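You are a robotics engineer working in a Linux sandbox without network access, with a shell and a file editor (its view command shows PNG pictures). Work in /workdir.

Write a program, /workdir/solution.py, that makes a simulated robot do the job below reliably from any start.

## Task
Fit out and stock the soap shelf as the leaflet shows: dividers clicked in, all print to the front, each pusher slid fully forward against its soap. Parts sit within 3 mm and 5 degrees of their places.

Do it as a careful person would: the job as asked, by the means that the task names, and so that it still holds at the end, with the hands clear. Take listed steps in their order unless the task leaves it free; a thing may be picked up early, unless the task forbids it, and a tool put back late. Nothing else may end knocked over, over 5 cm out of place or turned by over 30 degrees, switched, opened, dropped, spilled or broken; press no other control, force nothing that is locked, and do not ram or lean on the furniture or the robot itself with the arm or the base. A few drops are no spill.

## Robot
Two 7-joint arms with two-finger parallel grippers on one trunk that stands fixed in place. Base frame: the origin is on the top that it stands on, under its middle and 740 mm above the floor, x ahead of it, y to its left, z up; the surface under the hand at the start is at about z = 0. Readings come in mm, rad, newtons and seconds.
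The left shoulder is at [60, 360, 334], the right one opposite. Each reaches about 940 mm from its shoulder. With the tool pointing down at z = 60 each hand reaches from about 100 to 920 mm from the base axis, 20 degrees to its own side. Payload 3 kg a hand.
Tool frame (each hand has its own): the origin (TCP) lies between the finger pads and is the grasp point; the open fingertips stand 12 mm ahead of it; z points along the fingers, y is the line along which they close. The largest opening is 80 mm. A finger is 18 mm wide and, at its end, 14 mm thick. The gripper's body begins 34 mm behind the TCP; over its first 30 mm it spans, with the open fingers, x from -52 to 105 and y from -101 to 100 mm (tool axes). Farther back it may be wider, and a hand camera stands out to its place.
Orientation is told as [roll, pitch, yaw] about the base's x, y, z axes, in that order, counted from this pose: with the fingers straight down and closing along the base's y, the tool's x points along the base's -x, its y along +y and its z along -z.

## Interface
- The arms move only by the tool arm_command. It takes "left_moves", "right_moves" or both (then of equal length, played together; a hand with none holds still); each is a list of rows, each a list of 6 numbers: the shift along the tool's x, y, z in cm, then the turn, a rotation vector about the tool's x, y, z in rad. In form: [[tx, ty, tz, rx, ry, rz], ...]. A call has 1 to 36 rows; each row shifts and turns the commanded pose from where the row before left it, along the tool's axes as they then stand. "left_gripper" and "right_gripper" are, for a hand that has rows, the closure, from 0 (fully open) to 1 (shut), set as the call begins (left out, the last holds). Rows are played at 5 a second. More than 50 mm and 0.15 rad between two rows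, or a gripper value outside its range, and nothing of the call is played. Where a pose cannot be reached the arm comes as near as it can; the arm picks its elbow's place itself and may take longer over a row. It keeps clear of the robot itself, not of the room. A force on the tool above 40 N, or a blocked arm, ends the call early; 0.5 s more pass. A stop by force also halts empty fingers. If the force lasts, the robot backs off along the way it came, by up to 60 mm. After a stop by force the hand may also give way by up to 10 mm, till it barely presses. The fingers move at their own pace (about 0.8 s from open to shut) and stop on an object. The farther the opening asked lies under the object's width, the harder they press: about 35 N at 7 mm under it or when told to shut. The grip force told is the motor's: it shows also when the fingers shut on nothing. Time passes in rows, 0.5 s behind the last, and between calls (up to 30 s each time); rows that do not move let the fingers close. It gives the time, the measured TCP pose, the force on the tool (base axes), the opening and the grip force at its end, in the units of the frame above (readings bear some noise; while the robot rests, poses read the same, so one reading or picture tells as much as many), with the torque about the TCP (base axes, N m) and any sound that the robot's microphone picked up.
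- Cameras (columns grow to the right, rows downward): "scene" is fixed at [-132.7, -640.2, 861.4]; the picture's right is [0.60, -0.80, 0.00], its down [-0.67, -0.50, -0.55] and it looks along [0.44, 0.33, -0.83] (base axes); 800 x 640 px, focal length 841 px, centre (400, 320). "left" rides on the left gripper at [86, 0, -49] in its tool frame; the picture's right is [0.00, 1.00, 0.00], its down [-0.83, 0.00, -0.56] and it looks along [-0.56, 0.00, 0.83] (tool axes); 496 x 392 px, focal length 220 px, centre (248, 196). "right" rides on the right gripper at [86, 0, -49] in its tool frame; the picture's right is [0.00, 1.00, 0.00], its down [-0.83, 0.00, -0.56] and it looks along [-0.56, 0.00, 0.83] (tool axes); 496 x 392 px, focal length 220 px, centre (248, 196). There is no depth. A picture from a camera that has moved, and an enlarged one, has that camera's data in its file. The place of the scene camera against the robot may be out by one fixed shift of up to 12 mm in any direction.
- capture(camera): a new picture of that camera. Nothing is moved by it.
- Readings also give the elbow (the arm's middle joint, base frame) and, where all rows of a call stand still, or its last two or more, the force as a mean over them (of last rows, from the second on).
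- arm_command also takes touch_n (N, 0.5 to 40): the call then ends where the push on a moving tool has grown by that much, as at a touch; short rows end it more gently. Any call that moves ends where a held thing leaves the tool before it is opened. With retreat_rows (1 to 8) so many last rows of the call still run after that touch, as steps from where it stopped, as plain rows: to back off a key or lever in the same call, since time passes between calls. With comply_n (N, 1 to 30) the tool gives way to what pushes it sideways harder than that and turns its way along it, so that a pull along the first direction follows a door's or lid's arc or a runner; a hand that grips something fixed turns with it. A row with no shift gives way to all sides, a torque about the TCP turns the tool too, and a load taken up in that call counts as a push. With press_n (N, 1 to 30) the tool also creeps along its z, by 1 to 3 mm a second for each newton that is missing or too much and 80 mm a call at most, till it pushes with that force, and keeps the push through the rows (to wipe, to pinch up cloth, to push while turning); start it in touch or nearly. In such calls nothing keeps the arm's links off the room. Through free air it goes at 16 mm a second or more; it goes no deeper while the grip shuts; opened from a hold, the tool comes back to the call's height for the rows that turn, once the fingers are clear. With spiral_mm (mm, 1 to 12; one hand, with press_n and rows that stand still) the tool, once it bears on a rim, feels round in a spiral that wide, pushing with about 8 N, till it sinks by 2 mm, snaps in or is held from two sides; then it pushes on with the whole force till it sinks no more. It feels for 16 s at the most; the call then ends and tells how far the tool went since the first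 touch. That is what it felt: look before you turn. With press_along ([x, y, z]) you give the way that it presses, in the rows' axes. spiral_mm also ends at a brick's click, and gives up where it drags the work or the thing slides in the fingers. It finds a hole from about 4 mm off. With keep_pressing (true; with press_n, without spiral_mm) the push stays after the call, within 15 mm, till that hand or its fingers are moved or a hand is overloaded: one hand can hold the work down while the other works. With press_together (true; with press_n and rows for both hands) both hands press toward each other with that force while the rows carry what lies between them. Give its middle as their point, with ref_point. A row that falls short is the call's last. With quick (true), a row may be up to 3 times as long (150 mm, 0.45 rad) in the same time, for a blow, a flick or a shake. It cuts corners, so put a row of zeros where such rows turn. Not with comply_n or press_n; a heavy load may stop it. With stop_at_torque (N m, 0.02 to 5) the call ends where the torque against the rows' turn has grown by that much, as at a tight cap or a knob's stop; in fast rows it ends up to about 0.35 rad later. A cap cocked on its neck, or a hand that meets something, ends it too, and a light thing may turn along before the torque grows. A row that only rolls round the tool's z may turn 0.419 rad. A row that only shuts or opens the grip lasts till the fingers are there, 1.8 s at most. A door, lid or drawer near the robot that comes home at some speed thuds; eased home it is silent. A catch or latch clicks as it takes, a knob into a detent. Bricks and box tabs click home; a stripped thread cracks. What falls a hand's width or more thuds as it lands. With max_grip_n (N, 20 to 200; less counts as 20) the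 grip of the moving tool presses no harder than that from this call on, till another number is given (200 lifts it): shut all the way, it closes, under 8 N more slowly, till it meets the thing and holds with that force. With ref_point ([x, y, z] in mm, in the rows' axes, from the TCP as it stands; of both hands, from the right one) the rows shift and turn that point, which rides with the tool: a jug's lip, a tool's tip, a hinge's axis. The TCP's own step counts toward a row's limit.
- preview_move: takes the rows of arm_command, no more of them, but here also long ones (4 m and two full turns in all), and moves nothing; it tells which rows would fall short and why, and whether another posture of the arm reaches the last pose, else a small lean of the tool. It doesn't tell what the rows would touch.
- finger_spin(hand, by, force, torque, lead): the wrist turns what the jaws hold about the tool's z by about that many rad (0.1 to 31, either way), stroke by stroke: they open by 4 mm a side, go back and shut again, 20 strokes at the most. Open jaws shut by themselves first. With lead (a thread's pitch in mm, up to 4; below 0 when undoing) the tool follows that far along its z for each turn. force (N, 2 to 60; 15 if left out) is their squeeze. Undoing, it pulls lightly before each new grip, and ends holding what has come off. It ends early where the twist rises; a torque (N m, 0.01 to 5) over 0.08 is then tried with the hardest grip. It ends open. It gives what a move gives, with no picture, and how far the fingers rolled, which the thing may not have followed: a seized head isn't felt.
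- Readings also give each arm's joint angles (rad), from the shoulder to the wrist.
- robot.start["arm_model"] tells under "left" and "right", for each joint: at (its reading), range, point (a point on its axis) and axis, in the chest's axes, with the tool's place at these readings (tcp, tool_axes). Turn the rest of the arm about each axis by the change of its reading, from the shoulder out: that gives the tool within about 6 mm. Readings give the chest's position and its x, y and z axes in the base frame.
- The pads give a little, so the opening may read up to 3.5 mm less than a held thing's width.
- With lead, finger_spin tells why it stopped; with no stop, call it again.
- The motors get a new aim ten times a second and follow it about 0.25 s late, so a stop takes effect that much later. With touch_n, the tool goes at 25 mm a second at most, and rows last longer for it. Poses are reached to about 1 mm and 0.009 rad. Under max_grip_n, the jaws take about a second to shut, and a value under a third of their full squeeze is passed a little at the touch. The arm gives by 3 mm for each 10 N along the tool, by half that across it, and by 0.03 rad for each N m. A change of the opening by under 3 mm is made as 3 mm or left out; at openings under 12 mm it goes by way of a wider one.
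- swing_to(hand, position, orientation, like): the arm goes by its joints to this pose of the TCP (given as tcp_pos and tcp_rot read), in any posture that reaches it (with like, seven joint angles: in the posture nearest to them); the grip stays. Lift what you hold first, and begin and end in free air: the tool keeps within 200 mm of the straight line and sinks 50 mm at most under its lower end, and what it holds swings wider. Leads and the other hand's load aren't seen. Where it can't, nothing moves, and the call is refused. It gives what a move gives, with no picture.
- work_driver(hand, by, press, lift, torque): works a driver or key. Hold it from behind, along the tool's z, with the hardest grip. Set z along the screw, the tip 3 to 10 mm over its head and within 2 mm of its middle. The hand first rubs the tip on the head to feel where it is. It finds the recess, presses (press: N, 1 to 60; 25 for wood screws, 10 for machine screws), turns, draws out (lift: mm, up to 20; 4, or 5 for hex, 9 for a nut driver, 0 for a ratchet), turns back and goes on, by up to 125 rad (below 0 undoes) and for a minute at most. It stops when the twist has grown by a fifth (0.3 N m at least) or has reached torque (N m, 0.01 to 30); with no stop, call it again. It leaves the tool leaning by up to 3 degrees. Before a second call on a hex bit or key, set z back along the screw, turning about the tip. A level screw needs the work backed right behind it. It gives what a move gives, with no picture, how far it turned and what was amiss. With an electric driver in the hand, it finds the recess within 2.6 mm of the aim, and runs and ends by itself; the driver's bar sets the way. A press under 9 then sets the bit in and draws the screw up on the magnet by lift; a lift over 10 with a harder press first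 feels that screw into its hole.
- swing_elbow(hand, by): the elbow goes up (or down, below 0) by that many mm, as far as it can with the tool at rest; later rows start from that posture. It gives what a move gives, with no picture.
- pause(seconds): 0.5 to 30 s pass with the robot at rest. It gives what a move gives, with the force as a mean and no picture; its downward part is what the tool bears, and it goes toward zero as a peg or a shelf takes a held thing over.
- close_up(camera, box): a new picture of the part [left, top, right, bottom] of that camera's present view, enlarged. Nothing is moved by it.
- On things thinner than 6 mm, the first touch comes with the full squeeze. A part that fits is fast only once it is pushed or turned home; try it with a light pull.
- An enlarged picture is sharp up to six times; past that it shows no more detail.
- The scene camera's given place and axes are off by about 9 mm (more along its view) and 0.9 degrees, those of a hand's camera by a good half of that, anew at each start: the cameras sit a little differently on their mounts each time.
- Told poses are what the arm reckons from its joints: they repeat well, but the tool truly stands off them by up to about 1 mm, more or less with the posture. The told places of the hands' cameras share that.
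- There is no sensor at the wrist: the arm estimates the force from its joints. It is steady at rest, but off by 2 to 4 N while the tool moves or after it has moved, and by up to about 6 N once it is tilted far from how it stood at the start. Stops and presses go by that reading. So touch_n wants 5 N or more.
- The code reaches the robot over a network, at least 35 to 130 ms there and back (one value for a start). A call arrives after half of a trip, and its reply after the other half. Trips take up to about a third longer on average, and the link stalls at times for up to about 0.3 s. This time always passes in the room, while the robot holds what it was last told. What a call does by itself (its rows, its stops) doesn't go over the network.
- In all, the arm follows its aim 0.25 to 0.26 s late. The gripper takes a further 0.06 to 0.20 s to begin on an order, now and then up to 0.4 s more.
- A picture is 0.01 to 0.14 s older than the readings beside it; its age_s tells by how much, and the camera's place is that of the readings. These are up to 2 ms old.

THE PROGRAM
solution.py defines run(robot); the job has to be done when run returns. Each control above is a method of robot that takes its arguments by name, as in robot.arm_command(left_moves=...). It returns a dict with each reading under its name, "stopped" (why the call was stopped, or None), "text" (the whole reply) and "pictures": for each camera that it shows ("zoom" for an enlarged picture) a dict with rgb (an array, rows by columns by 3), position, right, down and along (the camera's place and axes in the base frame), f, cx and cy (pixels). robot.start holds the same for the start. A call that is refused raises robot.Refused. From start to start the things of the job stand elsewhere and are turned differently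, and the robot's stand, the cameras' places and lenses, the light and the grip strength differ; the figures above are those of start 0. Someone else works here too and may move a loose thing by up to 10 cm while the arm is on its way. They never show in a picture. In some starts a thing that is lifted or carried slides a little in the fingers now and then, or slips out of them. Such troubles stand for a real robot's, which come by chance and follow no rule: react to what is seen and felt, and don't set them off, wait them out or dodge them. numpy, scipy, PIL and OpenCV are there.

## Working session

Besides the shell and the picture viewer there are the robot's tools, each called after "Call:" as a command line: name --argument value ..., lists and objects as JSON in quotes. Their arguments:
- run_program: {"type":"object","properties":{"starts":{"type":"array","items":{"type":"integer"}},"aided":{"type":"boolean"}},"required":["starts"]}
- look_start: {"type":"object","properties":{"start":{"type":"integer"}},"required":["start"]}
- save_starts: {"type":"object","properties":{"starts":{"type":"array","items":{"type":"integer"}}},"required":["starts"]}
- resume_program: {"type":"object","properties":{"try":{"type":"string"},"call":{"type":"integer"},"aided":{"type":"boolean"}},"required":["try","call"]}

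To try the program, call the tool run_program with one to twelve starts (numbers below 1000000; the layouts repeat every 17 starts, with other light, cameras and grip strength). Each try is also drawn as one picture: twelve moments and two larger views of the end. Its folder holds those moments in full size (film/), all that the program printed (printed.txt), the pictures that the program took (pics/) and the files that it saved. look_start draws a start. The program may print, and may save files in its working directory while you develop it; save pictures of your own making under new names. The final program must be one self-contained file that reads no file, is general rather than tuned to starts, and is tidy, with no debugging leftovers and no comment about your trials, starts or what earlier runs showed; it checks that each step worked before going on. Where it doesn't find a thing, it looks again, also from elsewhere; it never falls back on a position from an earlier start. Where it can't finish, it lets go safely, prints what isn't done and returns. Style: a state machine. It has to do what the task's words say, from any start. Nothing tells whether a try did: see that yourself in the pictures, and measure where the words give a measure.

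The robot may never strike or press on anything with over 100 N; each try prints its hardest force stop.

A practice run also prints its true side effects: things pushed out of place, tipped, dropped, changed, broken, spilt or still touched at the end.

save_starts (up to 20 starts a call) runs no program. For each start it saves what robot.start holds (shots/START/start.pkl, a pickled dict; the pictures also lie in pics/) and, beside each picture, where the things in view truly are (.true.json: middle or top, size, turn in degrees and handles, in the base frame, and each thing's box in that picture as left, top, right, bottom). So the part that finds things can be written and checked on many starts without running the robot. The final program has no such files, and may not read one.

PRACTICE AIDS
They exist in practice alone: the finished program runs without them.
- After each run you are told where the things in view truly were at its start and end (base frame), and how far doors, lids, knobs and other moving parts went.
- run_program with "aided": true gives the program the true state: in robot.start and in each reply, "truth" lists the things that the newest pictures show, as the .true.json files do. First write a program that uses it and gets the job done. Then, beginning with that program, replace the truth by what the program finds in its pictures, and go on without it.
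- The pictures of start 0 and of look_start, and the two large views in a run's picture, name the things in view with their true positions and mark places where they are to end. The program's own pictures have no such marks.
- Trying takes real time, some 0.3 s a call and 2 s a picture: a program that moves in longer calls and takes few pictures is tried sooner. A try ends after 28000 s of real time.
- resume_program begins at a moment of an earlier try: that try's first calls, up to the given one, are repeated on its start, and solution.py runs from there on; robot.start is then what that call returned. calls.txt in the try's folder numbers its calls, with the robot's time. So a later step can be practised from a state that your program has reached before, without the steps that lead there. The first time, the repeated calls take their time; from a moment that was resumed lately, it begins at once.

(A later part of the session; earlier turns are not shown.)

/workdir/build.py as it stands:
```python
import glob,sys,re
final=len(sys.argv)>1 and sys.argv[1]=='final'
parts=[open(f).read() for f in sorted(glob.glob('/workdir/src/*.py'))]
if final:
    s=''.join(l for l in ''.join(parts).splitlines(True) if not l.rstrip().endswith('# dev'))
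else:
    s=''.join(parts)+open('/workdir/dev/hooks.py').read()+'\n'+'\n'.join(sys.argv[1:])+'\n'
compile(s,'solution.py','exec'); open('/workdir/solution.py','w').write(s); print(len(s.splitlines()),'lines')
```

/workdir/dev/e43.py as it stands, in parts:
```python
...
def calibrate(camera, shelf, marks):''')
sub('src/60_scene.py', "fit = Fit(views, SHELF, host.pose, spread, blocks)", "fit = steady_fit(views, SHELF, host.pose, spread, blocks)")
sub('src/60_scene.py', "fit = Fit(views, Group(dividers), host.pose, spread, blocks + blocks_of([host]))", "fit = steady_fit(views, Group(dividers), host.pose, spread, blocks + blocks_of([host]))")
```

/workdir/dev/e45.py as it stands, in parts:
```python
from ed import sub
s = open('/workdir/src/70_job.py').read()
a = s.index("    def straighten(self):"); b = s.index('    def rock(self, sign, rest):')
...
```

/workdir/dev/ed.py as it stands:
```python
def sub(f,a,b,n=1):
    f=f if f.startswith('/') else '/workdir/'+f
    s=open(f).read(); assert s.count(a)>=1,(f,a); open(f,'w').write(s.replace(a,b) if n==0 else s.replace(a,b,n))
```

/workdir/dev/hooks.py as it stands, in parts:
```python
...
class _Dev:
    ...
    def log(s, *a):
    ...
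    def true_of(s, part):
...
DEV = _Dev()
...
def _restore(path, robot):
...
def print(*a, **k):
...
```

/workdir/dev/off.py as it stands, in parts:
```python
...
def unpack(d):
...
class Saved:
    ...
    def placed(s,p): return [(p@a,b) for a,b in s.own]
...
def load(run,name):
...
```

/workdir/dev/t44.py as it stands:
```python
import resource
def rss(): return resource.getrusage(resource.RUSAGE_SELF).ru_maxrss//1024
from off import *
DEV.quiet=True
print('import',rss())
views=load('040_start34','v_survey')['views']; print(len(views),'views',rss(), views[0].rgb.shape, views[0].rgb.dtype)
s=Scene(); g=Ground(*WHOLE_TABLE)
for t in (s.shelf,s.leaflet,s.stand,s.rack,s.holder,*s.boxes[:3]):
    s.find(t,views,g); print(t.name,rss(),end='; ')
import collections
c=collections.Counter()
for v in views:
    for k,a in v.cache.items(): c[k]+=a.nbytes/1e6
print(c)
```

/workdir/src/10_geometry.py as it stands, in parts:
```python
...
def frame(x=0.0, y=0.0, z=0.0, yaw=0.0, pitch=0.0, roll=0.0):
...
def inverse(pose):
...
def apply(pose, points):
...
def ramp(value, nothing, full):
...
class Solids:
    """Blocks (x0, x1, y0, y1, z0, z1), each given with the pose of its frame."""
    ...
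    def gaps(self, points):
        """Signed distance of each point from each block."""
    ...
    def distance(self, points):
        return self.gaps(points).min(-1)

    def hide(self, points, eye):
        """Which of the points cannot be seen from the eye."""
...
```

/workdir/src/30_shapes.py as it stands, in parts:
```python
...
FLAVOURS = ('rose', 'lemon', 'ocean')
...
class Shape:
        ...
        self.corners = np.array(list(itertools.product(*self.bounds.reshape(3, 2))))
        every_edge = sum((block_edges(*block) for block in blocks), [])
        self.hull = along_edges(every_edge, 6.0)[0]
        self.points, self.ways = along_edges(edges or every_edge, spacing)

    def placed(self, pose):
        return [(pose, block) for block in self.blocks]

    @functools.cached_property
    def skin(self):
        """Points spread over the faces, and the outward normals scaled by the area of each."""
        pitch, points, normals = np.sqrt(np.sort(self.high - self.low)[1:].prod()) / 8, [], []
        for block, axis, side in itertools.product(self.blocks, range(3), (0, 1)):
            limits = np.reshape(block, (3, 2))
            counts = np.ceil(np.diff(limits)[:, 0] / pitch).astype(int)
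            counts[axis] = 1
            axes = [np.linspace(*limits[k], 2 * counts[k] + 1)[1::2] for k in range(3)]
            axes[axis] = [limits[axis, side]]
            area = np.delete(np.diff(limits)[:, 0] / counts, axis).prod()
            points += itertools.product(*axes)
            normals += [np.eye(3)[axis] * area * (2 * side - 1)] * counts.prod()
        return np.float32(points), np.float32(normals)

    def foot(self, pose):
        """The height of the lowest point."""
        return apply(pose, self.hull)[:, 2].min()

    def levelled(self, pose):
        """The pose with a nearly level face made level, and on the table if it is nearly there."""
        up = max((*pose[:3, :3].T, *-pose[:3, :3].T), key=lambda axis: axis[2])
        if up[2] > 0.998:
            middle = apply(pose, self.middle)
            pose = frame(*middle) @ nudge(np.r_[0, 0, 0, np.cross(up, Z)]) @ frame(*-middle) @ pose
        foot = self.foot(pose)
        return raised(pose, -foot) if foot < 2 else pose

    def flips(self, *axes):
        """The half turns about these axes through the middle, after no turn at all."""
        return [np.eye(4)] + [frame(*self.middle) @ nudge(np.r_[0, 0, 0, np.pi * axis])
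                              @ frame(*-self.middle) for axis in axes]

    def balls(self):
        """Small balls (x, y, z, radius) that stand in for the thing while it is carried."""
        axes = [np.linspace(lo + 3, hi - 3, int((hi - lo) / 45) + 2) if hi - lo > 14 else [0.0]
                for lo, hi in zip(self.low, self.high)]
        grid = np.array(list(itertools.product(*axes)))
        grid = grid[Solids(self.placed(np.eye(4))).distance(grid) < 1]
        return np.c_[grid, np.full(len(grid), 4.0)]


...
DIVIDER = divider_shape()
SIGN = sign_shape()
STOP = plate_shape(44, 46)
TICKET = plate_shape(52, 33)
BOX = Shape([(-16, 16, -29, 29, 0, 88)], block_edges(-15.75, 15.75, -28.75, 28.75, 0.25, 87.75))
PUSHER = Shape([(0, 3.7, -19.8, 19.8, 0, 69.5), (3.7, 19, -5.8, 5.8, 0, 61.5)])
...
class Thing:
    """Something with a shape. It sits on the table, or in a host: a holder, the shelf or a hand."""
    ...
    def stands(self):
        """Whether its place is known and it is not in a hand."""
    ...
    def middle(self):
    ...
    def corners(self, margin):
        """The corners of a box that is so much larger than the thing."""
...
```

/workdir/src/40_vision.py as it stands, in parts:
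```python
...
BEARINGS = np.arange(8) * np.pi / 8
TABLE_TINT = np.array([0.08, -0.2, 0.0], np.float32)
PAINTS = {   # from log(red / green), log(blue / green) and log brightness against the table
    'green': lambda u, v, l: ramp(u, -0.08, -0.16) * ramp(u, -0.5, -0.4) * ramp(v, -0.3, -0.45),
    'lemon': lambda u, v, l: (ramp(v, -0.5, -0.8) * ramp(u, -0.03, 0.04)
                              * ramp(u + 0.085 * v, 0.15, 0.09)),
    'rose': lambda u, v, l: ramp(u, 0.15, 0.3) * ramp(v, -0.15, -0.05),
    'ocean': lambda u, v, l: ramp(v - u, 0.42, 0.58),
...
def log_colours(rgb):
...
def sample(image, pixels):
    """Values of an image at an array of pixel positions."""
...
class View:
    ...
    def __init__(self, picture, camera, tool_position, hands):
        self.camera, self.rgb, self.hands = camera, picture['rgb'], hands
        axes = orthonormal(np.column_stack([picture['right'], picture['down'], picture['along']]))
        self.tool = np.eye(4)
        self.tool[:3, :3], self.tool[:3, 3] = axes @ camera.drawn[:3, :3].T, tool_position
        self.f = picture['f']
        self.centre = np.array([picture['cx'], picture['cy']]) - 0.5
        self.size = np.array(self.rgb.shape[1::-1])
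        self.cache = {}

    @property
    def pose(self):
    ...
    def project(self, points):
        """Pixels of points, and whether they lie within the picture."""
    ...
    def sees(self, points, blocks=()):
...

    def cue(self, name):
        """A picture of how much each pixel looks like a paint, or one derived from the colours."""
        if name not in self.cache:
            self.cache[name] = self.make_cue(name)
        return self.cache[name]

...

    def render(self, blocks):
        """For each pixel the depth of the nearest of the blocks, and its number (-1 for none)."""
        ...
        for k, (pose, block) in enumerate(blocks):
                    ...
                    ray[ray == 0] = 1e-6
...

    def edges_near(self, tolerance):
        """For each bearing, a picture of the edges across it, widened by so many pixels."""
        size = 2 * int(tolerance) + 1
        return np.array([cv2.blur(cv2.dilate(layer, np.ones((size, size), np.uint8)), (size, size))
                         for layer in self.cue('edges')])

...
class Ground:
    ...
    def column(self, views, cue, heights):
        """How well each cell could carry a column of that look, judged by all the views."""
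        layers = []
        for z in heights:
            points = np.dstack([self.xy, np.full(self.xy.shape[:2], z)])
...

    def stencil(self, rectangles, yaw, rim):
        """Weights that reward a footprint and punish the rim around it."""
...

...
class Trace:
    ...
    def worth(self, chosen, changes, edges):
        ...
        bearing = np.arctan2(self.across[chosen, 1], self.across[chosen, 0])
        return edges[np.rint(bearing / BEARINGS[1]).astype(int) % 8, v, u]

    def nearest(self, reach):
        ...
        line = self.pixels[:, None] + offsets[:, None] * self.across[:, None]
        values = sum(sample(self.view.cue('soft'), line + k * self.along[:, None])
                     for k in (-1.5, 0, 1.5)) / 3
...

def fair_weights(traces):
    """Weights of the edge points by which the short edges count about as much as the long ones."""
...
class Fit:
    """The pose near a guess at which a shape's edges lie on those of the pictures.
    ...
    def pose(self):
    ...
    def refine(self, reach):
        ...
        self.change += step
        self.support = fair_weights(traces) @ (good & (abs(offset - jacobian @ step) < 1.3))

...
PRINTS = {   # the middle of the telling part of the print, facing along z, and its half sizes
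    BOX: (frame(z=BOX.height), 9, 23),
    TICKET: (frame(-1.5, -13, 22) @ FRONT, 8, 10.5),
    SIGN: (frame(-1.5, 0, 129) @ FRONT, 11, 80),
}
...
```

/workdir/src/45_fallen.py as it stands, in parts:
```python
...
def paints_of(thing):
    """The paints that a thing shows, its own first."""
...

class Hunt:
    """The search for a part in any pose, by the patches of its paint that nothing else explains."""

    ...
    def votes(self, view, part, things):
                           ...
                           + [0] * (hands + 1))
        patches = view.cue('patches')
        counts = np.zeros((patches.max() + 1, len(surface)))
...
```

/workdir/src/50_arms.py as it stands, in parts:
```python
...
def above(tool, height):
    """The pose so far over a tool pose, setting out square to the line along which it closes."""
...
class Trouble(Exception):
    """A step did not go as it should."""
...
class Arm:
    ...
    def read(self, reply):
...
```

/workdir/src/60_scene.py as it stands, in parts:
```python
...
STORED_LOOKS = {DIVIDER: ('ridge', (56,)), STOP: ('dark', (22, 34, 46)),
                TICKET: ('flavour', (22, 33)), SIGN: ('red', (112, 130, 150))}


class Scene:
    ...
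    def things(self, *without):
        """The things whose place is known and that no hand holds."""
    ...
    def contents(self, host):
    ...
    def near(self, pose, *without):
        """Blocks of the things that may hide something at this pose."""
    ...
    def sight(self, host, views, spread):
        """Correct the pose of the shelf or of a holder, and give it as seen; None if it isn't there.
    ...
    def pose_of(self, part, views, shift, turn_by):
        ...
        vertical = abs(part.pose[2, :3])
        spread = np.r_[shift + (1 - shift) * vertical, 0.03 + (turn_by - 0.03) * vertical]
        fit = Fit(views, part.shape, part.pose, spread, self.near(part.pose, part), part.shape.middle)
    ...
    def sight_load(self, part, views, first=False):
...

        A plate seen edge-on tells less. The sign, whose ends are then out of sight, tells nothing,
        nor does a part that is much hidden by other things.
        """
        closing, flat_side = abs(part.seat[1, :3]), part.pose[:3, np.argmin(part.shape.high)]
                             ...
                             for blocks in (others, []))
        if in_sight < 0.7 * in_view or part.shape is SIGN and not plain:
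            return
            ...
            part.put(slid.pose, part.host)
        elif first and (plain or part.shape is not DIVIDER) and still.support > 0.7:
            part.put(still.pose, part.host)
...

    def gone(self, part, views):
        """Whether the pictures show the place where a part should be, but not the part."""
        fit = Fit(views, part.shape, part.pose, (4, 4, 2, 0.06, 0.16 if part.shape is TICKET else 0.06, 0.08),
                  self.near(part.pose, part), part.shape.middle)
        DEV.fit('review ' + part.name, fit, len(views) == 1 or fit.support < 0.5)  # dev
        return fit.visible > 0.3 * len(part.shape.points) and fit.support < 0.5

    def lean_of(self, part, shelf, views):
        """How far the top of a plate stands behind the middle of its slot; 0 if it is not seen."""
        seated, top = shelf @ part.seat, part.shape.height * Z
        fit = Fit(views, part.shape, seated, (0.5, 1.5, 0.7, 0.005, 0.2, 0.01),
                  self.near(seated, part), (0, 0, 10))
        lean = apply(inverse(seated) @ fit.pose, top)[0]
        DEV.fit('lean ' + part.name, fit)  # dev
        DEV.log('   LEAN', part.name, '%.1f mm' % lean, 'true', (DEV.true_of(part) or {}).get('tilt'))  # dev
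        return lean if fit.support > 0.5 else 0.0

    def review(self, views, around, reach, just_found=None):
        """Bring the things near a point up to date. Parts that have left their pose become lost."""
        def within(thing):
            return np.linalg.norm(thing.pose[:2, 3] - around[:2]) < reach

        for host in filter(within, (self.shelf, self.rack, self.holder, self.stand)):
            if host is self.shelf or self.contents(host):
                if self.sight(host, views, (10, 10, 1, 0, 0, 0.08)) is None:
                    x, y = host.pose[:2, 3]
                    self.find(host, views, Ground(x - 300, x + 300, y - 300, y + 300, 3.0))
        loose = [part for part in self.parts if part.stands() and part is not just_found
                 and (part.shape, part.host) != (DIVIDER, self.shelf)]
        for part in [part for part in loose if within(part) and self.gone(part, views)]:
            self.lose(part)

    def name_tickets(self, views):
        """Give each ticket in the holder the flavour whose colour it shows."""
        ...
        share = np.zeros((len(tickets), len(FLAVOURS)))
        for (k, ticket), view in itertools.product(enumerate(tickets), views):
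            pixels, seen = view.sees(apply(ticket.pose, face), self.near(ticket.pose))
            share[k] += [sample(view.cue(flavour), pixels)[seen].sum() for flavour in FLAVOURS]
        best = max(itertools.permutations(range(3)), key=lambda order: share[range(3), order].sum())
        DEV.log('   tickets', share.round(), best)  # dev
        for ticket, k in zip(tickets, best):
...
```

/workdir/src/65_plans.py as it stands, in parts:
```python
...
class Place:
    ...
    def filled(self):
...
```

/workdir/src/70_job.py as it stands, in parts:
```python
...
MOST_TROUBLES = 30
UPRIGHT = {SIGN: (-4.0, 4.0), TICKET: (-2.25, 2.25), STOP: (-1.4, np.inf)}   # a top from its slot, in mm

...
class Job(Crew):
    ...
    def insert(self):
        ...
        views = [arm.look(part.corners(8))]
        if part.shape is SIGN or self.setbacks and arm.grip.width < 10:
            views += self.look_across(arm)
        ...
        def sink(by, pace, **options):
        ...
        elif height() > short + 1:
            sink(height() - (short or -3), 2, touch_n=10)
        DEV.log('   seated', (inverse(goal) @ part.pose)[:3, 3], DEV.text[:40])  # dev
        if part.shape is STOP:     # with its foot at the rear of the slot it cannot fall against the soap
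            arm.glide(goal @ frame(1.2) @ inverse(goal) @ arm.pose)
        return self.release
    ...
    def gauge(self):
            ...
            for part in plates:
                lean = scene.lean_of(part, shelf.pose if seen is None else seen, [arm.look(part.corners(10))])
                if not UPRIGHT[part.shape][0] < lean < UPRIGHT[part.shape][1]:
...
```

```bash
cd /workdir/dev; cat > p1.py <<'E'
from ed import sub
import re
s=open('/workdir/src/40_vision.py').read()
a=s.index("    def cue(self, name):"); b=s.index("    def render(self, blocks):")
s=s[:a]+'''    @functools.cached_property
    def soft(self):
        return np.sqrt(cv2.GaussianBlur(self.rgb.astype(np.float32), (0, 0), 0.7) + 4)

    @functools.cached_property
    def edges(self):
        """For each bearing, a picture of the edges across it, from 0 to 255."""
        gx, gy = (cv2.Sobel(self.soft, -1, *d) / 8 for d in ((1, 0), (0, 1)))
        slopes = (gx * np.float32(np.cos(a)) + gy * np.float32(np.sin(a)) for a in BEARINGS)
        strength = np.sqrt([cv2.transform(s * s, np.ones((1, 3))) for s in slopes])
        return np.uint8(255 * np.tanh(np.maximum(strength - 0.5 * np.roll(strength, 4, 0), 0) / 0.4))

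    @functools.cached_property
    def tint(self):
        return np.float16(log_colours(self.rgb) - self.camera.table + TABLE_TINT)

    @functools.cached_property
    def clear(self):
        """Which pixels the robot's own hands leave clear."""
        v, u = np.mgrid[:self.size[1]:8, :self.size[0]:8]
        rays = np.dstack([(np.dstack([u, v]) - self.centre) / self.f, np.ones(u.shape)])
        hidden = Solids(self.hands).hide(apply(self.pose, rays * 300), self.pose[:3, 3])
        hidden = cv2.resize(np.float32(hidden), tuple(map(int, self.size)))
        return np.uint8(cv2.dilate(hidden, np.ones((9, 9))) == 0)

    def cue(self, name):
        """A picture of how much each pixel looks like a paint, or like a whole face or ridge of it."""
        if name == 'ridge':
            light = np.float32(self.tint[..., 2])
            peak = cv2.morphologyEx(light, cv2.MORPH_TOPHAT, np.ones((7, 7)))
            return ramp(peak, 0.05, 0.2) * self.cue('white') * ramp(light, -0.1, 0.1)
        if name.startswith('whole '):
            paint = self.cue(name[6:])
            closed = cv2.morphologyEx(paint, cv2.MORPH_CLOSE, np.ones((5, 5)))
            return np.maximum(closed, np.float32(ndimage.binary_fill_holes(closed > 0.4)))
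        if name == 'flavour':
            return np.maximum.reduce([self.cue(paint) for paint in FLAVOURS])
        return np.float32(PAINTS[name](*np.moveaxis(np.float32(self.tint), -1, 0)))

    def patches(self):
        """The numbers of the patches of even colour; 0 at their borders."""
        slope = sum(cv2.Sobel(self.soft, -1, *d) ** 2 for d in ((1, 0), (0, 1))).sum(2)
        return ndimage.label(slope < max(2.5, 7 * np.median(slope)))[0]

'''+s[b:]
s=s.replace("        self.cache = {}\n","").replace("self.cue('edges')","self.edges").replace("view.cue('soft')","view.soft")
s=s.replace('''        """For each bearing, a picture of the edges across it, widened by so many pixels."""''','''        """The pictures of the edges, widened by so many pixels."""''')
s=s.replace("% 8, v, u]","% 8, v, u] / np.float32(255)")
a=s.index("        layers = []\n"); b=s.index("    def stencil(")
s=s[:a]+'''        total, count = np.zeros((2, len(heights), *self.xy.shape[:2]), np.float32)
        for view in views:
            look = view.cue(cue)
            for k, z in enumerate(heights):
                pixels, inside = view.project(np.dstack([self.xy, np.full(self.xy.shape[:2], z)]))
                clear = sample(view.clear, pixels[inside])
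                total[k][inside] += clear * sample(look, pixels[inside])
                count[k][inside] += clear
        layers = total / np.maximum(count, 1)
        return (layers.min(0) + layers.mean(0)) / 2

'''+s[b:]
s=s.replace('''        self.support = fair_weights(traces) @ (good & (abs(offset - jacobian @ step) < 1.3))''','''        tolerance = np.maximum(1.3, 0.3 * np.linalg.norm(jacobian[:, :3], axis=1))
        self.support = fair_weights(traces) @ (good & (abs(offset - jacobian @ step) < tolerance))''')
open('/workdir/src/40_vision.py','w').write(s)
sub('src/45_fallen.py',"view.cue('patches')","view.patches()")
sub('src/10_geometry.py',"""        return self.gaps(points).min(-1)
""","""        points = np.asarray(points)
        if points.size * len(self.half) > 1e6 and len(points) > 1:
            return np.concatenate([self.distance(half) for half in np.array_split(points, 2)])
        return self.gaps(points).min(-1)
""")
sub('src/60_scene.py',"""        for (k, ticket), view in itertools.product(enumerate(tickets), views):
            pixels, seen = view.sees(apply(ticket.pose, face), self.near(ticket.pose))
            share[k] += [sample(view.cue(flavour), pixels)[seen].sum() for flavour in FLAVOURS]
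""","""        for (k, ticket), view in itertools.product(enumerate(tickets), views):
            pixels, seen = view.sees(apply(ticket.pose, face), self.near(ticket.pose))
            if seen.any():
                share[k] += [sample(view.cue(flavour), pixels)[seen].sum() for flavour in FLAVOURS]
""")
E
python3 p1.py; sed -i 's/^c=collections.Counter()/raise SystemExit/' t44.py; sed -i "s/print(t.name,rss(),end='; ')/print(t.name,rss(),t.pose[:2,3].round(1),round(time.process_time(),1),end='; ')/" t44.py; python3 t44.py; grep "found" ../runs/040_start34/log.txt | head -8; grep -n "cue('\(soft\|tint\|edges\|open\|patches\)" *.py | cut -d: -f1 | sort -u | tr '\n' ' '
```

```text
import 90
16 views 99 (392, 496, 3) uint8
shelf 206 [ 350.7 -151. ] 1.8; leaflet 216 [ 559.4 -120.2] 2.9; stand 216 [426.5 128.3] 4.2; rack 221 [ 370.  -382.1] 6.4; holder 221 [ 356.  -552.1] 8.6; rose soap 221 [ 517.3 -218.6] 9.5; lemon soap 221 [490.5 290.6] 10.3; ocean soap 221 [561.6 168.8] 11.0;   found shelf (array([ 348.8, -156.3,    0. ]), 0.0)
  found leaflet (array([ 558.4, -126. ,    7. ]), 1.7)
  found leaflet (array([ 559.4, -120.2,    4.2]), 1.8)
  found stand (array([426.5, 128.2,   0. ]), 3.5)
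  found rack (array([ 370. , -382.1,    0. ]), 1.0)
  found holder (array([ 356. , -552.1,    0. ]), -12.2)
  found rose soap (array([ 517.3, -218.6,   -0. ]), 0.5)
  found lemon soap (array([490.5, 290.6,  -0. ]), -86.1)
p1.py t22.py t4.py 
```

```bash
cd /workdir/dev; cat > t45.py <<'E'
from off import *
import re
def looks(view,name):
    if 'stop' in name: return {'slate':2*view.cue('slate')-1,'dark':2*view.cue('dark')-1}
    p='red' if 'sign' in name else name.split()[0]
    return {'own':2*view.cue(p)-1+view.cue('pale')*(1-view.cue(p)),'plain':2*view.cue(p)-1}
def lean(d,look):
    v=d['views'][0]; sh=globals()[d['shape']]; others=v.render(list(d['blocks'])+v.hands)[0]
    def worth(top):
        pose=d['guess']@frame(z=10,pitch=top/(sh.height-10))@frame(z=-10)
        return look[v.render(sh.placed(pose))[0]<others].sum()
    tops=np.arange(-14,14.1,0.5) if sh is SIGN else np.arange(-6,6.1,0.25)
    return max(tops,key=worth)
res=collections.defaultdict(list)
for run in sorted(glob.glob('/workdir/runs/0[34][089]_*')):
    if not os.path.exists(run+'/log.txt'): continue
    L=open(run+'/log.txt').read().split('\n')
    for a,b in zip(L,L[1:]):
        m=re.match(r'\s+fit (\d+) lean (.*) sup',a)
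        if m and 'LEAN' in b and not b.endswith('None'):
            true=int(b.split()[-1]); d=load(os.path.basename(run),int(m[1])); name=m[2]
            old=apply(inverse(d['guess'])@d['pose'],(0,0,globals()[d['shape']].height))[0]
            res[name.split()[-1],true].append((round(old,1),*[lean(d,l) for l in looks(d['views'][0],name).values()]))
for k in sorted(res): 
    a=np.array(res[k]); print(k,len(a),' | '.join(' '.join('%.1f'%x for x in (np.percentile(c,[0,10,50,90,100]) if len(c)>9 else c)) for c in a.T))
E
OMP_NUM_THREADS=1 python3 t45.py
```

```text
('sign', 0) 11 -0.2 -0.2 0.0 0.2 0.4 | 0.0 0.0 0.0 0.5 0.5 | 0.0 0.0 0.0 0.5 0.5
('sign', 1) 14 -0.3 1.3 1.9 4.0 4.8 | 1.5 1.6 2.5 4.5 5.0 | 1.5 1.6 2.5 4.5 5.5
('sign', 2) 8 4.9 4.3 4.3 6.4 8.5 5.0 9.8 5.4 | 5.5 4.5 4.5 7.0 9.0 5.5 10.5 5.5 | 5.5 5.0 4.5 7.0 9.5 5.5 10.5 6.0
('sign', 3) 4 7.7 8.0 6.4 8.0 | 8.0 8.5 7.0 8.5 | 8.0 8.5 7.0 8.5
('sign', 4) 11 -10.1 -10.0 9.7 10.1 10.2 | -10.5 -10.0 10.0 10.5 10.5 | -10.5 -10.0 10.0 10.5 10.5
('stop', 0) 98 0.0 0.6 0.9 1.3 4.5 | 0.0 0.5 2.5 4.0 4.0 | -2.5 0.2 2.5 4.0 4.0
('stop', 2) 8 -0.8 -0.8 -0.7 -0.7 2.4 4.8 2.7 1.8 | 1.8 1.5 2.0 2.0 2.0 4.0 4.0 4.0 | 0.5 0.8 0.8 1.0 1.8 4.0 4.0 4.0
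('stop', 3) 12 -1.9 -1.8 2.8 3.7 3.7 | -2.0 0.0 3.5 4.0 4.0 | -2.0 0.5 3.5 4.0 4.0
('stop', 4) 13 -3.1 -2.6 -2.3 -2.1 -2.0 | -3.0 -3.0 4.0 4.0 4.0 | -3.5 -3.5 4.0 4.0 4.0
('stop', 5) 3 -2.3 -2.2 -2.7 | -3.0 -2.8 -0.5 | -3.2 -3.2 -3.2
('stop', 21) 10 2.3 2.3 3.1 3.5 3.7 | 3.8 4.0 4.0 4.0 4.0 | 4.0 4.0 4.0 4.0 4.0
('ticket', 0) 73 -0.9 -0.5 0.0 0.3 0.8 | -0.8 -0.5 0.0 0.5 1.2 | -0.8 -0.5 0.0 0.5 1.2
('ticket', 2) 20 -2.0 -1.8 1.3 1.6 1.7 | -2.0 -1.8 1.4 1.8 1.8 | -2.0 -1.8 1.4 1.8 1.8
('ticket', 3) 19 -2.2 -2.1 -1.6 1.8 2.1 | -2.2 -1.8 -1.2 2.0 2.2 | -2.2 -1.8 -1.2 2.0 2.2
('ticket', 4) 14 -2.6 -2.3 -2.1 2.4 2.5 | -2.5 -2.0 -1.8 2.4 2.5 | -2.5 -2.0 -1.8 2.4 2.5
('ticket', 5) 4 2.5 2.4 -2.7 2.3 | 2.8 2.5 -2.5 2.5 | 2.8 2.5 -2.5 2.5
('ticket', 6) 2 3.1 2.9 | 3.0 3.0 | 3.0 3.0
('ticket', 7) 3 -3.9 -1.1 -1.1 | -3.8 3.2 3.5 | -3.8 3.2 3.5
('ticket', 8) 9 -4.6 -4.3 -4.3 3.8 -4.1 -4.4 0.2 4.0 3.7 | -4.2 -4.2 -4.0 3.8 -4.0 -4.2 5.2 4.0 3.8 | -4.2 -4.2 -4.0 3.8 -4.0 -4.2 5.2 4.0 3.8
```

```bash
cd /workdir/dev; cat > t46.py <<'E'
from off import *
DEV.quiet=True
def share(views,part,pose,others):
    paint=paints_of(part)[0]; n=s=0
    for v in views:
        own=v.render(part.shape.placed(pose))[0]<v.render(others+v.hands)[0]
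        if own.any():
            look=v.cue(paint) if part.shape in (STOP,DIVIDER) else np.maximum(v.cue(paint),v.cue('pale')*cv2.dilate(v.cue(paint),np.ones((15,15),np.uint8)))
            n+=own.sum(); s+=look[own].sum()
    return s/max(n,1)
res=collections.defaultdict(list)
for f in sorted(glob.glob('/workdir/runs/0[34][08]_*/v_round*.pkl'))[int(sys.argv[1])::2]:
    run=os.path.dirname(f); n=int(f[-8:-4]); snaps=[s for s in sorted(glob.glob(run+'/s[0-9]*.pkl')) if int(os.path.basename(s)[1:5])<n]
    try: job=_restore(snaps[-1],None)[0]
    except Exception as e: continue
    views=[unpack(v) for v in pickle.load(open(f,'rb'))['views']]; sc=job.scene
    if len(views)<2 or views[0].f<300 and sum(v.project(sc.shelf.middle()[None])[1][0] for v in views)<2: continue
    cases=[(p,'in' if p.host is sc.shelf else 'out') for p in sc.parts if p.stands() and (p.shape,p.host)!=(DIVIDER,sc.shelf)]
    cases+=[(Thing(pl.name,pl.shape,pl.seat,sc.shelf,pl.flavour),'absent') for st in job.steps for pl in st if not pl.filled() and pl.shape not in (PUSHER,DIVIDER) and 'second' not in pl.name]
    for p,kind in cases:
        others=sc.near(p.pose,p)
        if kind=='out' and np.linalg.norm(p.pose[:2,3]-np.mean([v.pose[:2,3] for v in views],0))>230: continue
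        fit=Fit(views,p.shape,p.pose,(4,4,2,.06,.06,.08),others,p.shape.middle)
        if fit.visible>0.3*len(p.shape.points): res[p.name.split()[-1],kind].append((fit.support,share(views,p,p.pose,others),os.path.basename(run)+f[-13:-4]+p.name))
pickle.dump(dict(res),open('/tmp/t46_%s.pkl'%sys.argv[1],'wb'))
E
export OMP_NUM_THREADS=1 OPENBLAS_NUM_THREADS=1; (timeout 560 python3 t46.py 0 & timeout 560 python3 t46.py 1; wait); python3 - <<'E'
import pickle,numpy as np,collections
R=collections.defaultdict(list)
for k in (0,1):
    for a,b in pickle.load(open('/tmp/t46_%d.pkl'%k,'rb')).items(): R[a]+=b
for k in sorted(R):
    a=np.array([x[:2] for x in R[k]]); print(k,len(a),'sup',np.percentile(a[:,0],[0,5,50,95,100]).round(2),'share',np.percentile(a[:,1],[0,5,50,95,100]).round(2))
    odd=[x for x in R[k] if (x[0]<0.56 or x[1]<0.55 if k[1]!='absent' else x[0]>0.5 or x[1]>0.6)]
    print('    ',[(round(float(x[0]),2),round(float(x[1]),2),x[2][:3]+x[2][9:12]+x[2].split('round')[1][:8]) for x in odd][:7],len(odd))
E
```

```text
(no output)
```

```bash
cd /workdir/dev; sed -i 's/try: job=_restore(snaps\[-1\],None)\[0\]/try: job=job_at(os.path.basename(run),os.path.basename(snaps[-1])[1:-4])/' t46.py; cat > t46b.py <<'E'
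import pickle,numpy as np,collections
R=collections.defaultdict(list)
for k in (0,1):
    for a,b in pickle.load(open('/tmp/t46_%d.pkl'%k,'rb')).items(): R[a]+=b
for k in sorted(R):
    a=np.array([x[:2] for x in R[k]]); print(k,len(a),'sup',np.percentile(a[:,0],[0,5,50,95,100]).round(2),'share',np.percentile(a[:,1],[0,5,50,95,100]).round(2))
    odd=[x for x in R[k] if (x[0]<0.56 or x[1]<0.55 if k[1]!='absent' else x[0]>0.5 or x[1]>0.6)]
    print('    ',[(round(float(x[0]),2),round(float(x[1]),2),x[2][:3]+x[2][9:12]+x[2].split('round')[1][:8]) for x in odd][:7],len(odd))
E
export OMP_NUM_THREADS=1 OPENBLAS_NUM_THREADS=1; (timeout 560 python3 t46.py 0 & timeout 560 python3 t46.py 1; wait); python3 t46b.py
```

```text
('divider', 'out') 4 sup [0.79 0.8  0.89 0.92 0.93] share [0.78 0.79 0.85 0.89 0.9 ]
     [] 0
('sign', 'absent') 82 sup [0.29 0.33 0.48 0.59 0.7 ] share [0.   0.02 0.04 0.25 0.86]
     [(0.56, 0.03, '0304ro0862sign'), (0.57, 0.02, '0304ro0965sign'), (0.56, 0.03, '0304ro1087sign'), (0.58, 0.03, '0304ro1333sign'), (0.5, 0.03, '0304ro1448sign'), (0.56, 0.02, '0304ro1551sign'), (0.56, 0.03, '0304ro1666sign')] 37
('sign', 'in') 28 sup [0.51 0.54 0.8  0.87 0.88] share [0.5  0.58 0.76 0.85 0.87]
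     [(0.51, 0.81, '04037r0947sign'), (0.71, 0.5, '04047r1045sign'), (0.51, 0.81, '04037r1068sign')] 3
('sign', 'out') 31 sup [0.5  0.51 0.8  0.86 0.88] share [0.5  0.71 0.77 0.89 0.95]
     [(0.51, 0.83, '0389ro0905sign'), (0.51, 0.72, '04036r1055sign'), (0.5, 0.5, '04042r0834sign')] 3
('soap', 'absent') 28 sup [0.26 0.32 0.43 0.53 0.54] share [0.   0.   0.   0.04 0.23]
     [(0.51, 0.0, '03016r0163firs'), (0.51, 0.0, '04036r0171firs'), (0.51, 0.0, '04036r0241firs'), (0.54, 0.04, '03016r0146firs'), (0.54, 0.0, '04037r0393firs')] 5
('soap', 'in') 574 sup [0.43 0.74 0.89 0.95 0.99] share [0.03 0.32 0.81 0.97 0.98]
     [(0.84, 0.08, '03016r0752lemo'), (0.84, 0.22, '03016r0752ocea'), (0.85, 0.49, '03016r0752ocea'), (0.83, 0.53, '0304ro0792ocea'), (0.91, 0.53, '0304ro0862lemo'), (0.84, 0.4, '0304ro0862lemo'), (0.87, 0.46, '0304ro0862ocea')] 151
('soap', 'out') 6 sup [0.93 0.94 0.96 0.98 0.98] share [0.77 0.81 0.94 0.98 0.98]
     [] 0
('stop', 'absent') 29 sup [0.38 0.46 0.68 0.84 0.9 ] share [0.01 0.44 0.67 0.98 0.99]
     [(0.76, 0.98, '03016r0163fron'), (0.68, 0.6, '03016r0163fron'), (0.64, 0.69, '0385ro0207fron'), (0.71, 0.8, '0385ro0207fron'), (0.51, 0.69, '0385ro0207fron'), (0.69, 0.46, '04036r0171fron'), (0.7, 0.49, '04036r0171fron')] 26
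('stop', 'in') 201 sup [0.18 0.61 0.86 0.96 1.  ] share [0.03 0.8  0.97 1.   1.  ]
     [(0.42, 0.94, '0384ro0609fron'), (0.6, 0.12, '0386ro0598fron'), (0.91, 0.03, '0386ro0660fron'), (0.93, 0.22, '04034r0710fron'), (0.48, 0.97, '04037r0947fron'), (0.53, 0.98, '04037r0393fron'), (0.18, 0.83, '04037r0393fron')] 8
('stop', 'out') 6 sup [0.82 0.82 0.85 0.88 0.89] share [0.4  0.4  0.58 0.78 0.79]
     [(0.82, 0.4, '03016r0163fron'), (0.85, 0.46, '03016r0146fron'), (0.89, 0.43, '03016r0146fron')] 3
('ticket', 'absent') 162 sup [0.26 0.35 0.58 0.78 0.97] share [0.   0.   0.   0.18 0.89]
     [(0.56, 0.0, '03013r0735lemo'), (0.79, 0.81, '03013r0849rose'), (0.61, 0.02, '03013r0849lemo'), (0.66, 0.0, '03016r0163ocea'), (0.55, 0.0, '0304ro0792ocea'), (0.76, 0.18, '0304ro0792lemo'), (0.57, 0.0, '0304ro0862ocea')] 126
('ticket', 'in') 163 sup [0.56 0.69 0.84 0.97 0.99] share [0.   0.2  0.74 0.92 0.95]
     [(0.91, 0.51, '03013r0735ocea'), (0.81, 0.25, '03016r0752lemo'), (0.95, 0.48, '0303ro0895ocea'), (0.76, 0.0, '0386ro1110ocea'), (0.7, 0.54, '0386ro1110lemo'), (0.92, 0.41, '0389ro0721rose'), (0.82, 0.0, '0389ro0905ocea')] 40
('ticket', 'out') 18 sup [0.18 0.67 0.86 0.91 0.92] share [0.   0.44 0.7  0.87 0.89]
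     [(0.18, 0.0, '0304ro3555ocea'), (0.87, 0.54, '03016r0146lemo'), (0.86, 0.52, '04044r0799lemo')] 3
```

```bash
cd /workdir/dev; python3 - <<'E'
s=open('t46.py').read()
s=s.replace("fit=Fit(views,p.shape,p.pose,(4,4,2,.06,.06,.08),others,p.shape.middle)","""if p.shape in (BOX,DIVIDER): continue
        fit=Fit(views,p.shape,p.pose,(1.5,2,1.5,.03,{TICKET:.14,STOP:.08,SIGN:.07}[p.shape],.03),others,(0,0,10))""")
s=s.replace("    cases=[(p,'in'","    for h in (sc.shelf,sc.holder,sc.stand):\n        if (h is sc.shelf or sc.contents(h)) and np.linalg.norm(h.pose[:2,3]-np.mean([v.pose[:2,3] for v in views],0))<260: sc.sight(h,views,(10,10,1,0,0,.08))\n    cases=[(p,'in'")
open('t46.py','w').write(s)
E
export OMP_NUM_THREADS=1 OPENBLAS_NUM_THREADS=1; (timeout 560 python3 t46.py 0 & timeout 560 python3 t46.py 1; wait); python3 t46b.py
```

```text
('sign', 'absent') 82 sup [0.19 0.33 0.49 0.58 0.72] share [0.   0.02 0.04 0.25 0.87]
     [(0.56, 0.03, '0304ro0862sign'), (0.56, 0.02, '0304ro0965sign'), (0.55, 0.03, '0304ro1087sign'), (0.55, 0.03, '0304ro1333sign'), (0.54, 0.03, '0304ro1448sign'), (0.55, 0.02, '0304ro1551sign'), (0.55, 0.03, '0304ro1666sign')] 36
('sign', 'in') 28 sup [0.59 0.61 0.81 0.86 0.87] share [0.52 0.58 0.76 0.85 0.89]
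     [(0.82, 0.52, '04047r1045sign')] 1
('sign', 'out') 31 sup [0.46 0.72 0.8  0.87 0.88] share [0.5  0.73 0.76 0.89 0.95]
     [(0.46, 0.5, '04042r0834sign')] 1
('stop', 'absent') 29 sup [0.27 0.35 0.62 0.82 0.88] share [0.01 0.45 0.67 0.99 1.  ]
     [(0.59, 0.99, '03016r0163fron'), (0.74, 0.67, '03016r0163fron'), (0.62, 0.69, '0385ro0207fron'), (0.68, 0.8, '0385ro0207fron'), (0.51, 0.69, '0385ro0207fron'), (0.63, 0.46, '04036r0171fron'), (0.72, 0.49, '04036r0171fron')] 27
('stop', 'in') 201 sup [0.5  0.69 0.86 0.95 1.  ] share [0.03 0.81 0.98 1.   1.  ]
     [(0.81, 0.12, '0386ro0598fron'), (0.82, 0.03, '0386ro0660fron'), (0.95, 0.16, '04034r0710fron'), (0.53, 0.99, '04037r0393fron'), (0.5, 0.89, '04037r0393fron')] 5
('stop', 'out') 6 sup [0.83 0.83 0.85 0.86 0.86] share [0.41 0.42 0.59 0.78 0.8 ]
     [(0.86, 0.41, '03016r0163fron'), (0.84, 0.48, '03016r0146fron'), (0.86, 0.46, '03016r0146fron')] 3
('ticket', 'absent') 162 sup [0.24 0.36 0.59 0.81 0.96] share [0.   0.   0.   0.24 0.93]
     [(0.81, 0.0, '03013r0735lemo'), (0.81, 0.85, '03013r0849rose'), (0.55, 0.02, '03013r0849lemo'), (0.65, 0.0, '03016r0163ocea'), (0.59, 0.0, '0304ro0792ocea'), (0.82, 0.24, '0304ro0792lemo'), (0.62, 0.01, '0304ro0862lemo')] 117
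('ticket', 'in') 162 sup [0.53 0.67 0.86 0.97 1.  ] share [0.   0.34 0.76 0.91 0.93]
     [(0.9, 0.52, '03013r0735ocea'), (0.73, 0.25, '03016r0752lemo'), (0.95, 0.48, '0303ro0895ocea'), (0.94, 0.49, '0303ro0895rose'), (0.73, 0.0, '0386ro1110ocea'), (0.64, 0.54, '0386ro1110lemo'), (0.83, 0.51, '0386ro1203lemo')] 40
('ticket', 'out') 18 sup [0.13 0.64 0.85 0.92 0.92] share [0.   0.44 0.71 0.89 0.92]
     [(0.13, 0.0, '0304ro3555ocea'), (0.85, 0.55, '03016r0146lemo'), (0.88, 0.52, '04044r0799lemo')] 3
```

```bash
cd /workdir/dev; cat > p1.py <<'E'
from ed import sub
s=open('/workdir/src/60_scene.py').read()
a=s.index("    def gone(self, part, views):"); b=s.index("    def review(self")
s=s[:a]+'''    def gone(self, part, views):
        """Whether the pictures show the place where a part should be, but not its edges and paint."""
        others, lean = self.near(part.pose, part), MOST_LEAN.get(part.shape)
        spread = (1.5, 2, 1.5, 0.03, lean, 0.03) if lean and part.host else (4, 4, 2, 0.06, 0.06, 0.08)
        fit = Fit(views, part.shape, part.pose, spread, others, (0, 0, 10))
        if fit.visible < 0.3 * len(part.shape.points):
            return False
        paint = np.concatenate([likeness(view, part)[view.render(part.shape.placed(fit.pose))[0]
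                                                     < view.render(others + view.hands)[0]] for view in views])
        DEV.fit('review ' + part.name, fit, len(views) == 1 or fit.support < 0.5)  # dev
        DEV.log('   paint %.2f' % paint.mean())  # dev
        return fit.support + paint.sum() / (2 * len(paint) + 1) < 0.7

    def lean_of(self, part, shelf, view):
        """How far the top of a plate stands behind the middle of its slot, as seen from above.

        It is told by the plate's paint. A stop is as dark as its surroundings: it is told by its edges.
        """
        seated, height = shelf @ part.seat, part.shape.height
        others = self.near(seated, part)
        if part.shape is STOP:
            pose = Fit([view], STOP, seated, (0.5, 1.5, 0.7, 0.005, MOST_LEAN[STOP], 0.01), others, (0, 0, 10)).pose
        else:
            votes, depth = 2 * likeness(view, part) - 1, view.render(others + view.hands)[0]
            poses = [seated @ frame(z=10, pitch=lean) @ frame(z=-10)
                     for lean in np.linspace(-1.5, 1.5, 61) * MOST_LEAN[part.shape]]
            pose = max(poses, key=lambda pose: votes[view.render(part.shape.placed(pose))[0] < depth].sum())
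        lean = apply(inverse(seated) @ pose, height * Z)[0]
        DEV.fit('lean ' + part.name, Fit([view], part.shape, seated, (0.5, 1.5, 0.7, 0.005, 0.2, 0.01), others, (0, 0, 10)))  # dev
        DEV.log('   LEAN', part.name, '%.1f mm' % lean, 'true', (DEV.true_of(part) or {}).get('tilt'))  # dev
        return lean

'''+s[b:]
s=s.replace('''SIGN: ('red', (112, 130, 150))}
''','''SIGN: ('red', (112, 130, 150))}
MOST_LEAN = {TICKET: 0.15, STOP: 0.09, SIGN: 0.07}      # what the play of a slot allows
''')
open('/workdir/src/60_scene.py','w').write(s)
sub('src/45_fallen.py','''class Hunt:
''','''def likeness(view, part):
    """A picture of how much each pixel looks like a part's paint, or like the pale print on it."""
    paint = view.cue(paints_of(part)[0])
    if part.shape not in PRINTS:
        return paint
    return np.maximum(paint, view.cue('pale') * cv2.dilate(paint, np.ones((15, 15), np.uint8)))


class Hunt:
''')
sub('src/60_scene.py',"""        A plate seen edge-on tells less. The sign, whose ends are then out of sight, tells nothing,
        nor does a part that is much hidden by other things.
""","""        Seen edge-on, a divider tells less and a plain plate nothing; nor does a much hidden part.
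""")
sub('src/60_scene.py',"or part.shape is SIGN and not plain:","or not (plain or part.shape is DIVIDER):")
sub('src/60_scene.py',"elif first and (plain or part.shape is not DIVIDER) and still.support > 0.7:","elif first and plain and still.support > 0.7:")
sub('src/70_job.py',"        if part.shape is SIGN or self.setbacks and arm.grip.width < 10:","        if arm.grip.width < 10 and (self.setbacks or part.shape is not DIVIDER):")
sub('src/70_job.py',"""            sink(height() - (short or -3), 2, touch_n=10)
""","""            sink(height() - (short or -3), 2, touch_n=10)
            if height() > short + 3.5:
                raise Trouble(f'the {part.name} did not go all the way in')
""")
sub('src/70_job.py',"seen, [arm.look(part.corners(10))])","seen, arm.look(part.corners(10)))")
sub('src/70_job.py',"SIGN: (-4.0, 4.0), TICKET: (-2.25, 2.25)","SIGN: (-3.4, 3.4), TICKET: (-2.1, 2.1)")
sub('src/60_scene.py',"spread = np.r_[shift + (1 - shift) * vertical,","spread = np.r_[shift + (1.5 - shift) * vertical,")
E
python3 p1.py; grep -n "PRINTS = " -A4 ../src/*.py; grep -h "seated" ../runs/0[34][089]_*/log.txt | grep -v snap | awk '{gsub(/[\[\]]/," "); print $4}' | sort -n | awk '{a[NR]=$1} END{for(i=0;i<=20;i++) printf "%s ", a[int(1+i*(NR-1)/20)]; print NR}'
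```

```text
../src/40_vision.py:381:PRINTS = {   # the middle of the telling part of the print, facing along z, and its half sizes
../src/40_vision.py-382-    BOX: (frame(z=BOX.height), 9, 23),
../src/40_vision.py-383-    TICKET: (frame(-1.5, -13, 22) @ FRONT, 8, 10.5),
../src/40_vision.py-384-    SIGN: (frame(-1.5, 0, 129) @ FRONT, 11, 80),
../src/40_vision.py-385-}
-0.77 0.38 0.78 0.9 0.99 1.09 1.16 1.23 1.36 1.41 1.47 1.51 1.57 1.64 1.72 1.81 1.94 2.43 4.11 6.03 20.76 251
```

```bash
cd /workdir; ls; python3 build.py; wc -l solution.py src/*.py; python3 -c "import ast;ast.parse(open('solution.py').read())"; python3 -m pyflakes solution.py 2>/dev/null | head; ls runs 2>/dev/null | tail -3
```

```text
build.py
c1.py
c2.py
c3.py
c4.py
dev
e1.py
e2.py
e3.py
k1.py
k2.py
kin.py
lib0.py
m1.py
m2.py
met.py
mont.py
pics
runs
shots
solution.py
src
start0
v
2715 lines
  2715 solution.py
    18 src/00_head.py
   131 src/10_geometry.py
   119 src/20_chain.py
   232 src/30_shapes.py
   416 src/40_vision.py
   137 src/45_fallen.py
   293 src/50_arms.py
   307 src/60_scene.py
   268 src/65_plans.py
   111 src/68_crew.py
   546 src/70_job.py
     5 src/90_run.py
  5298 total
040_start47
040_start48
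040_start49
```

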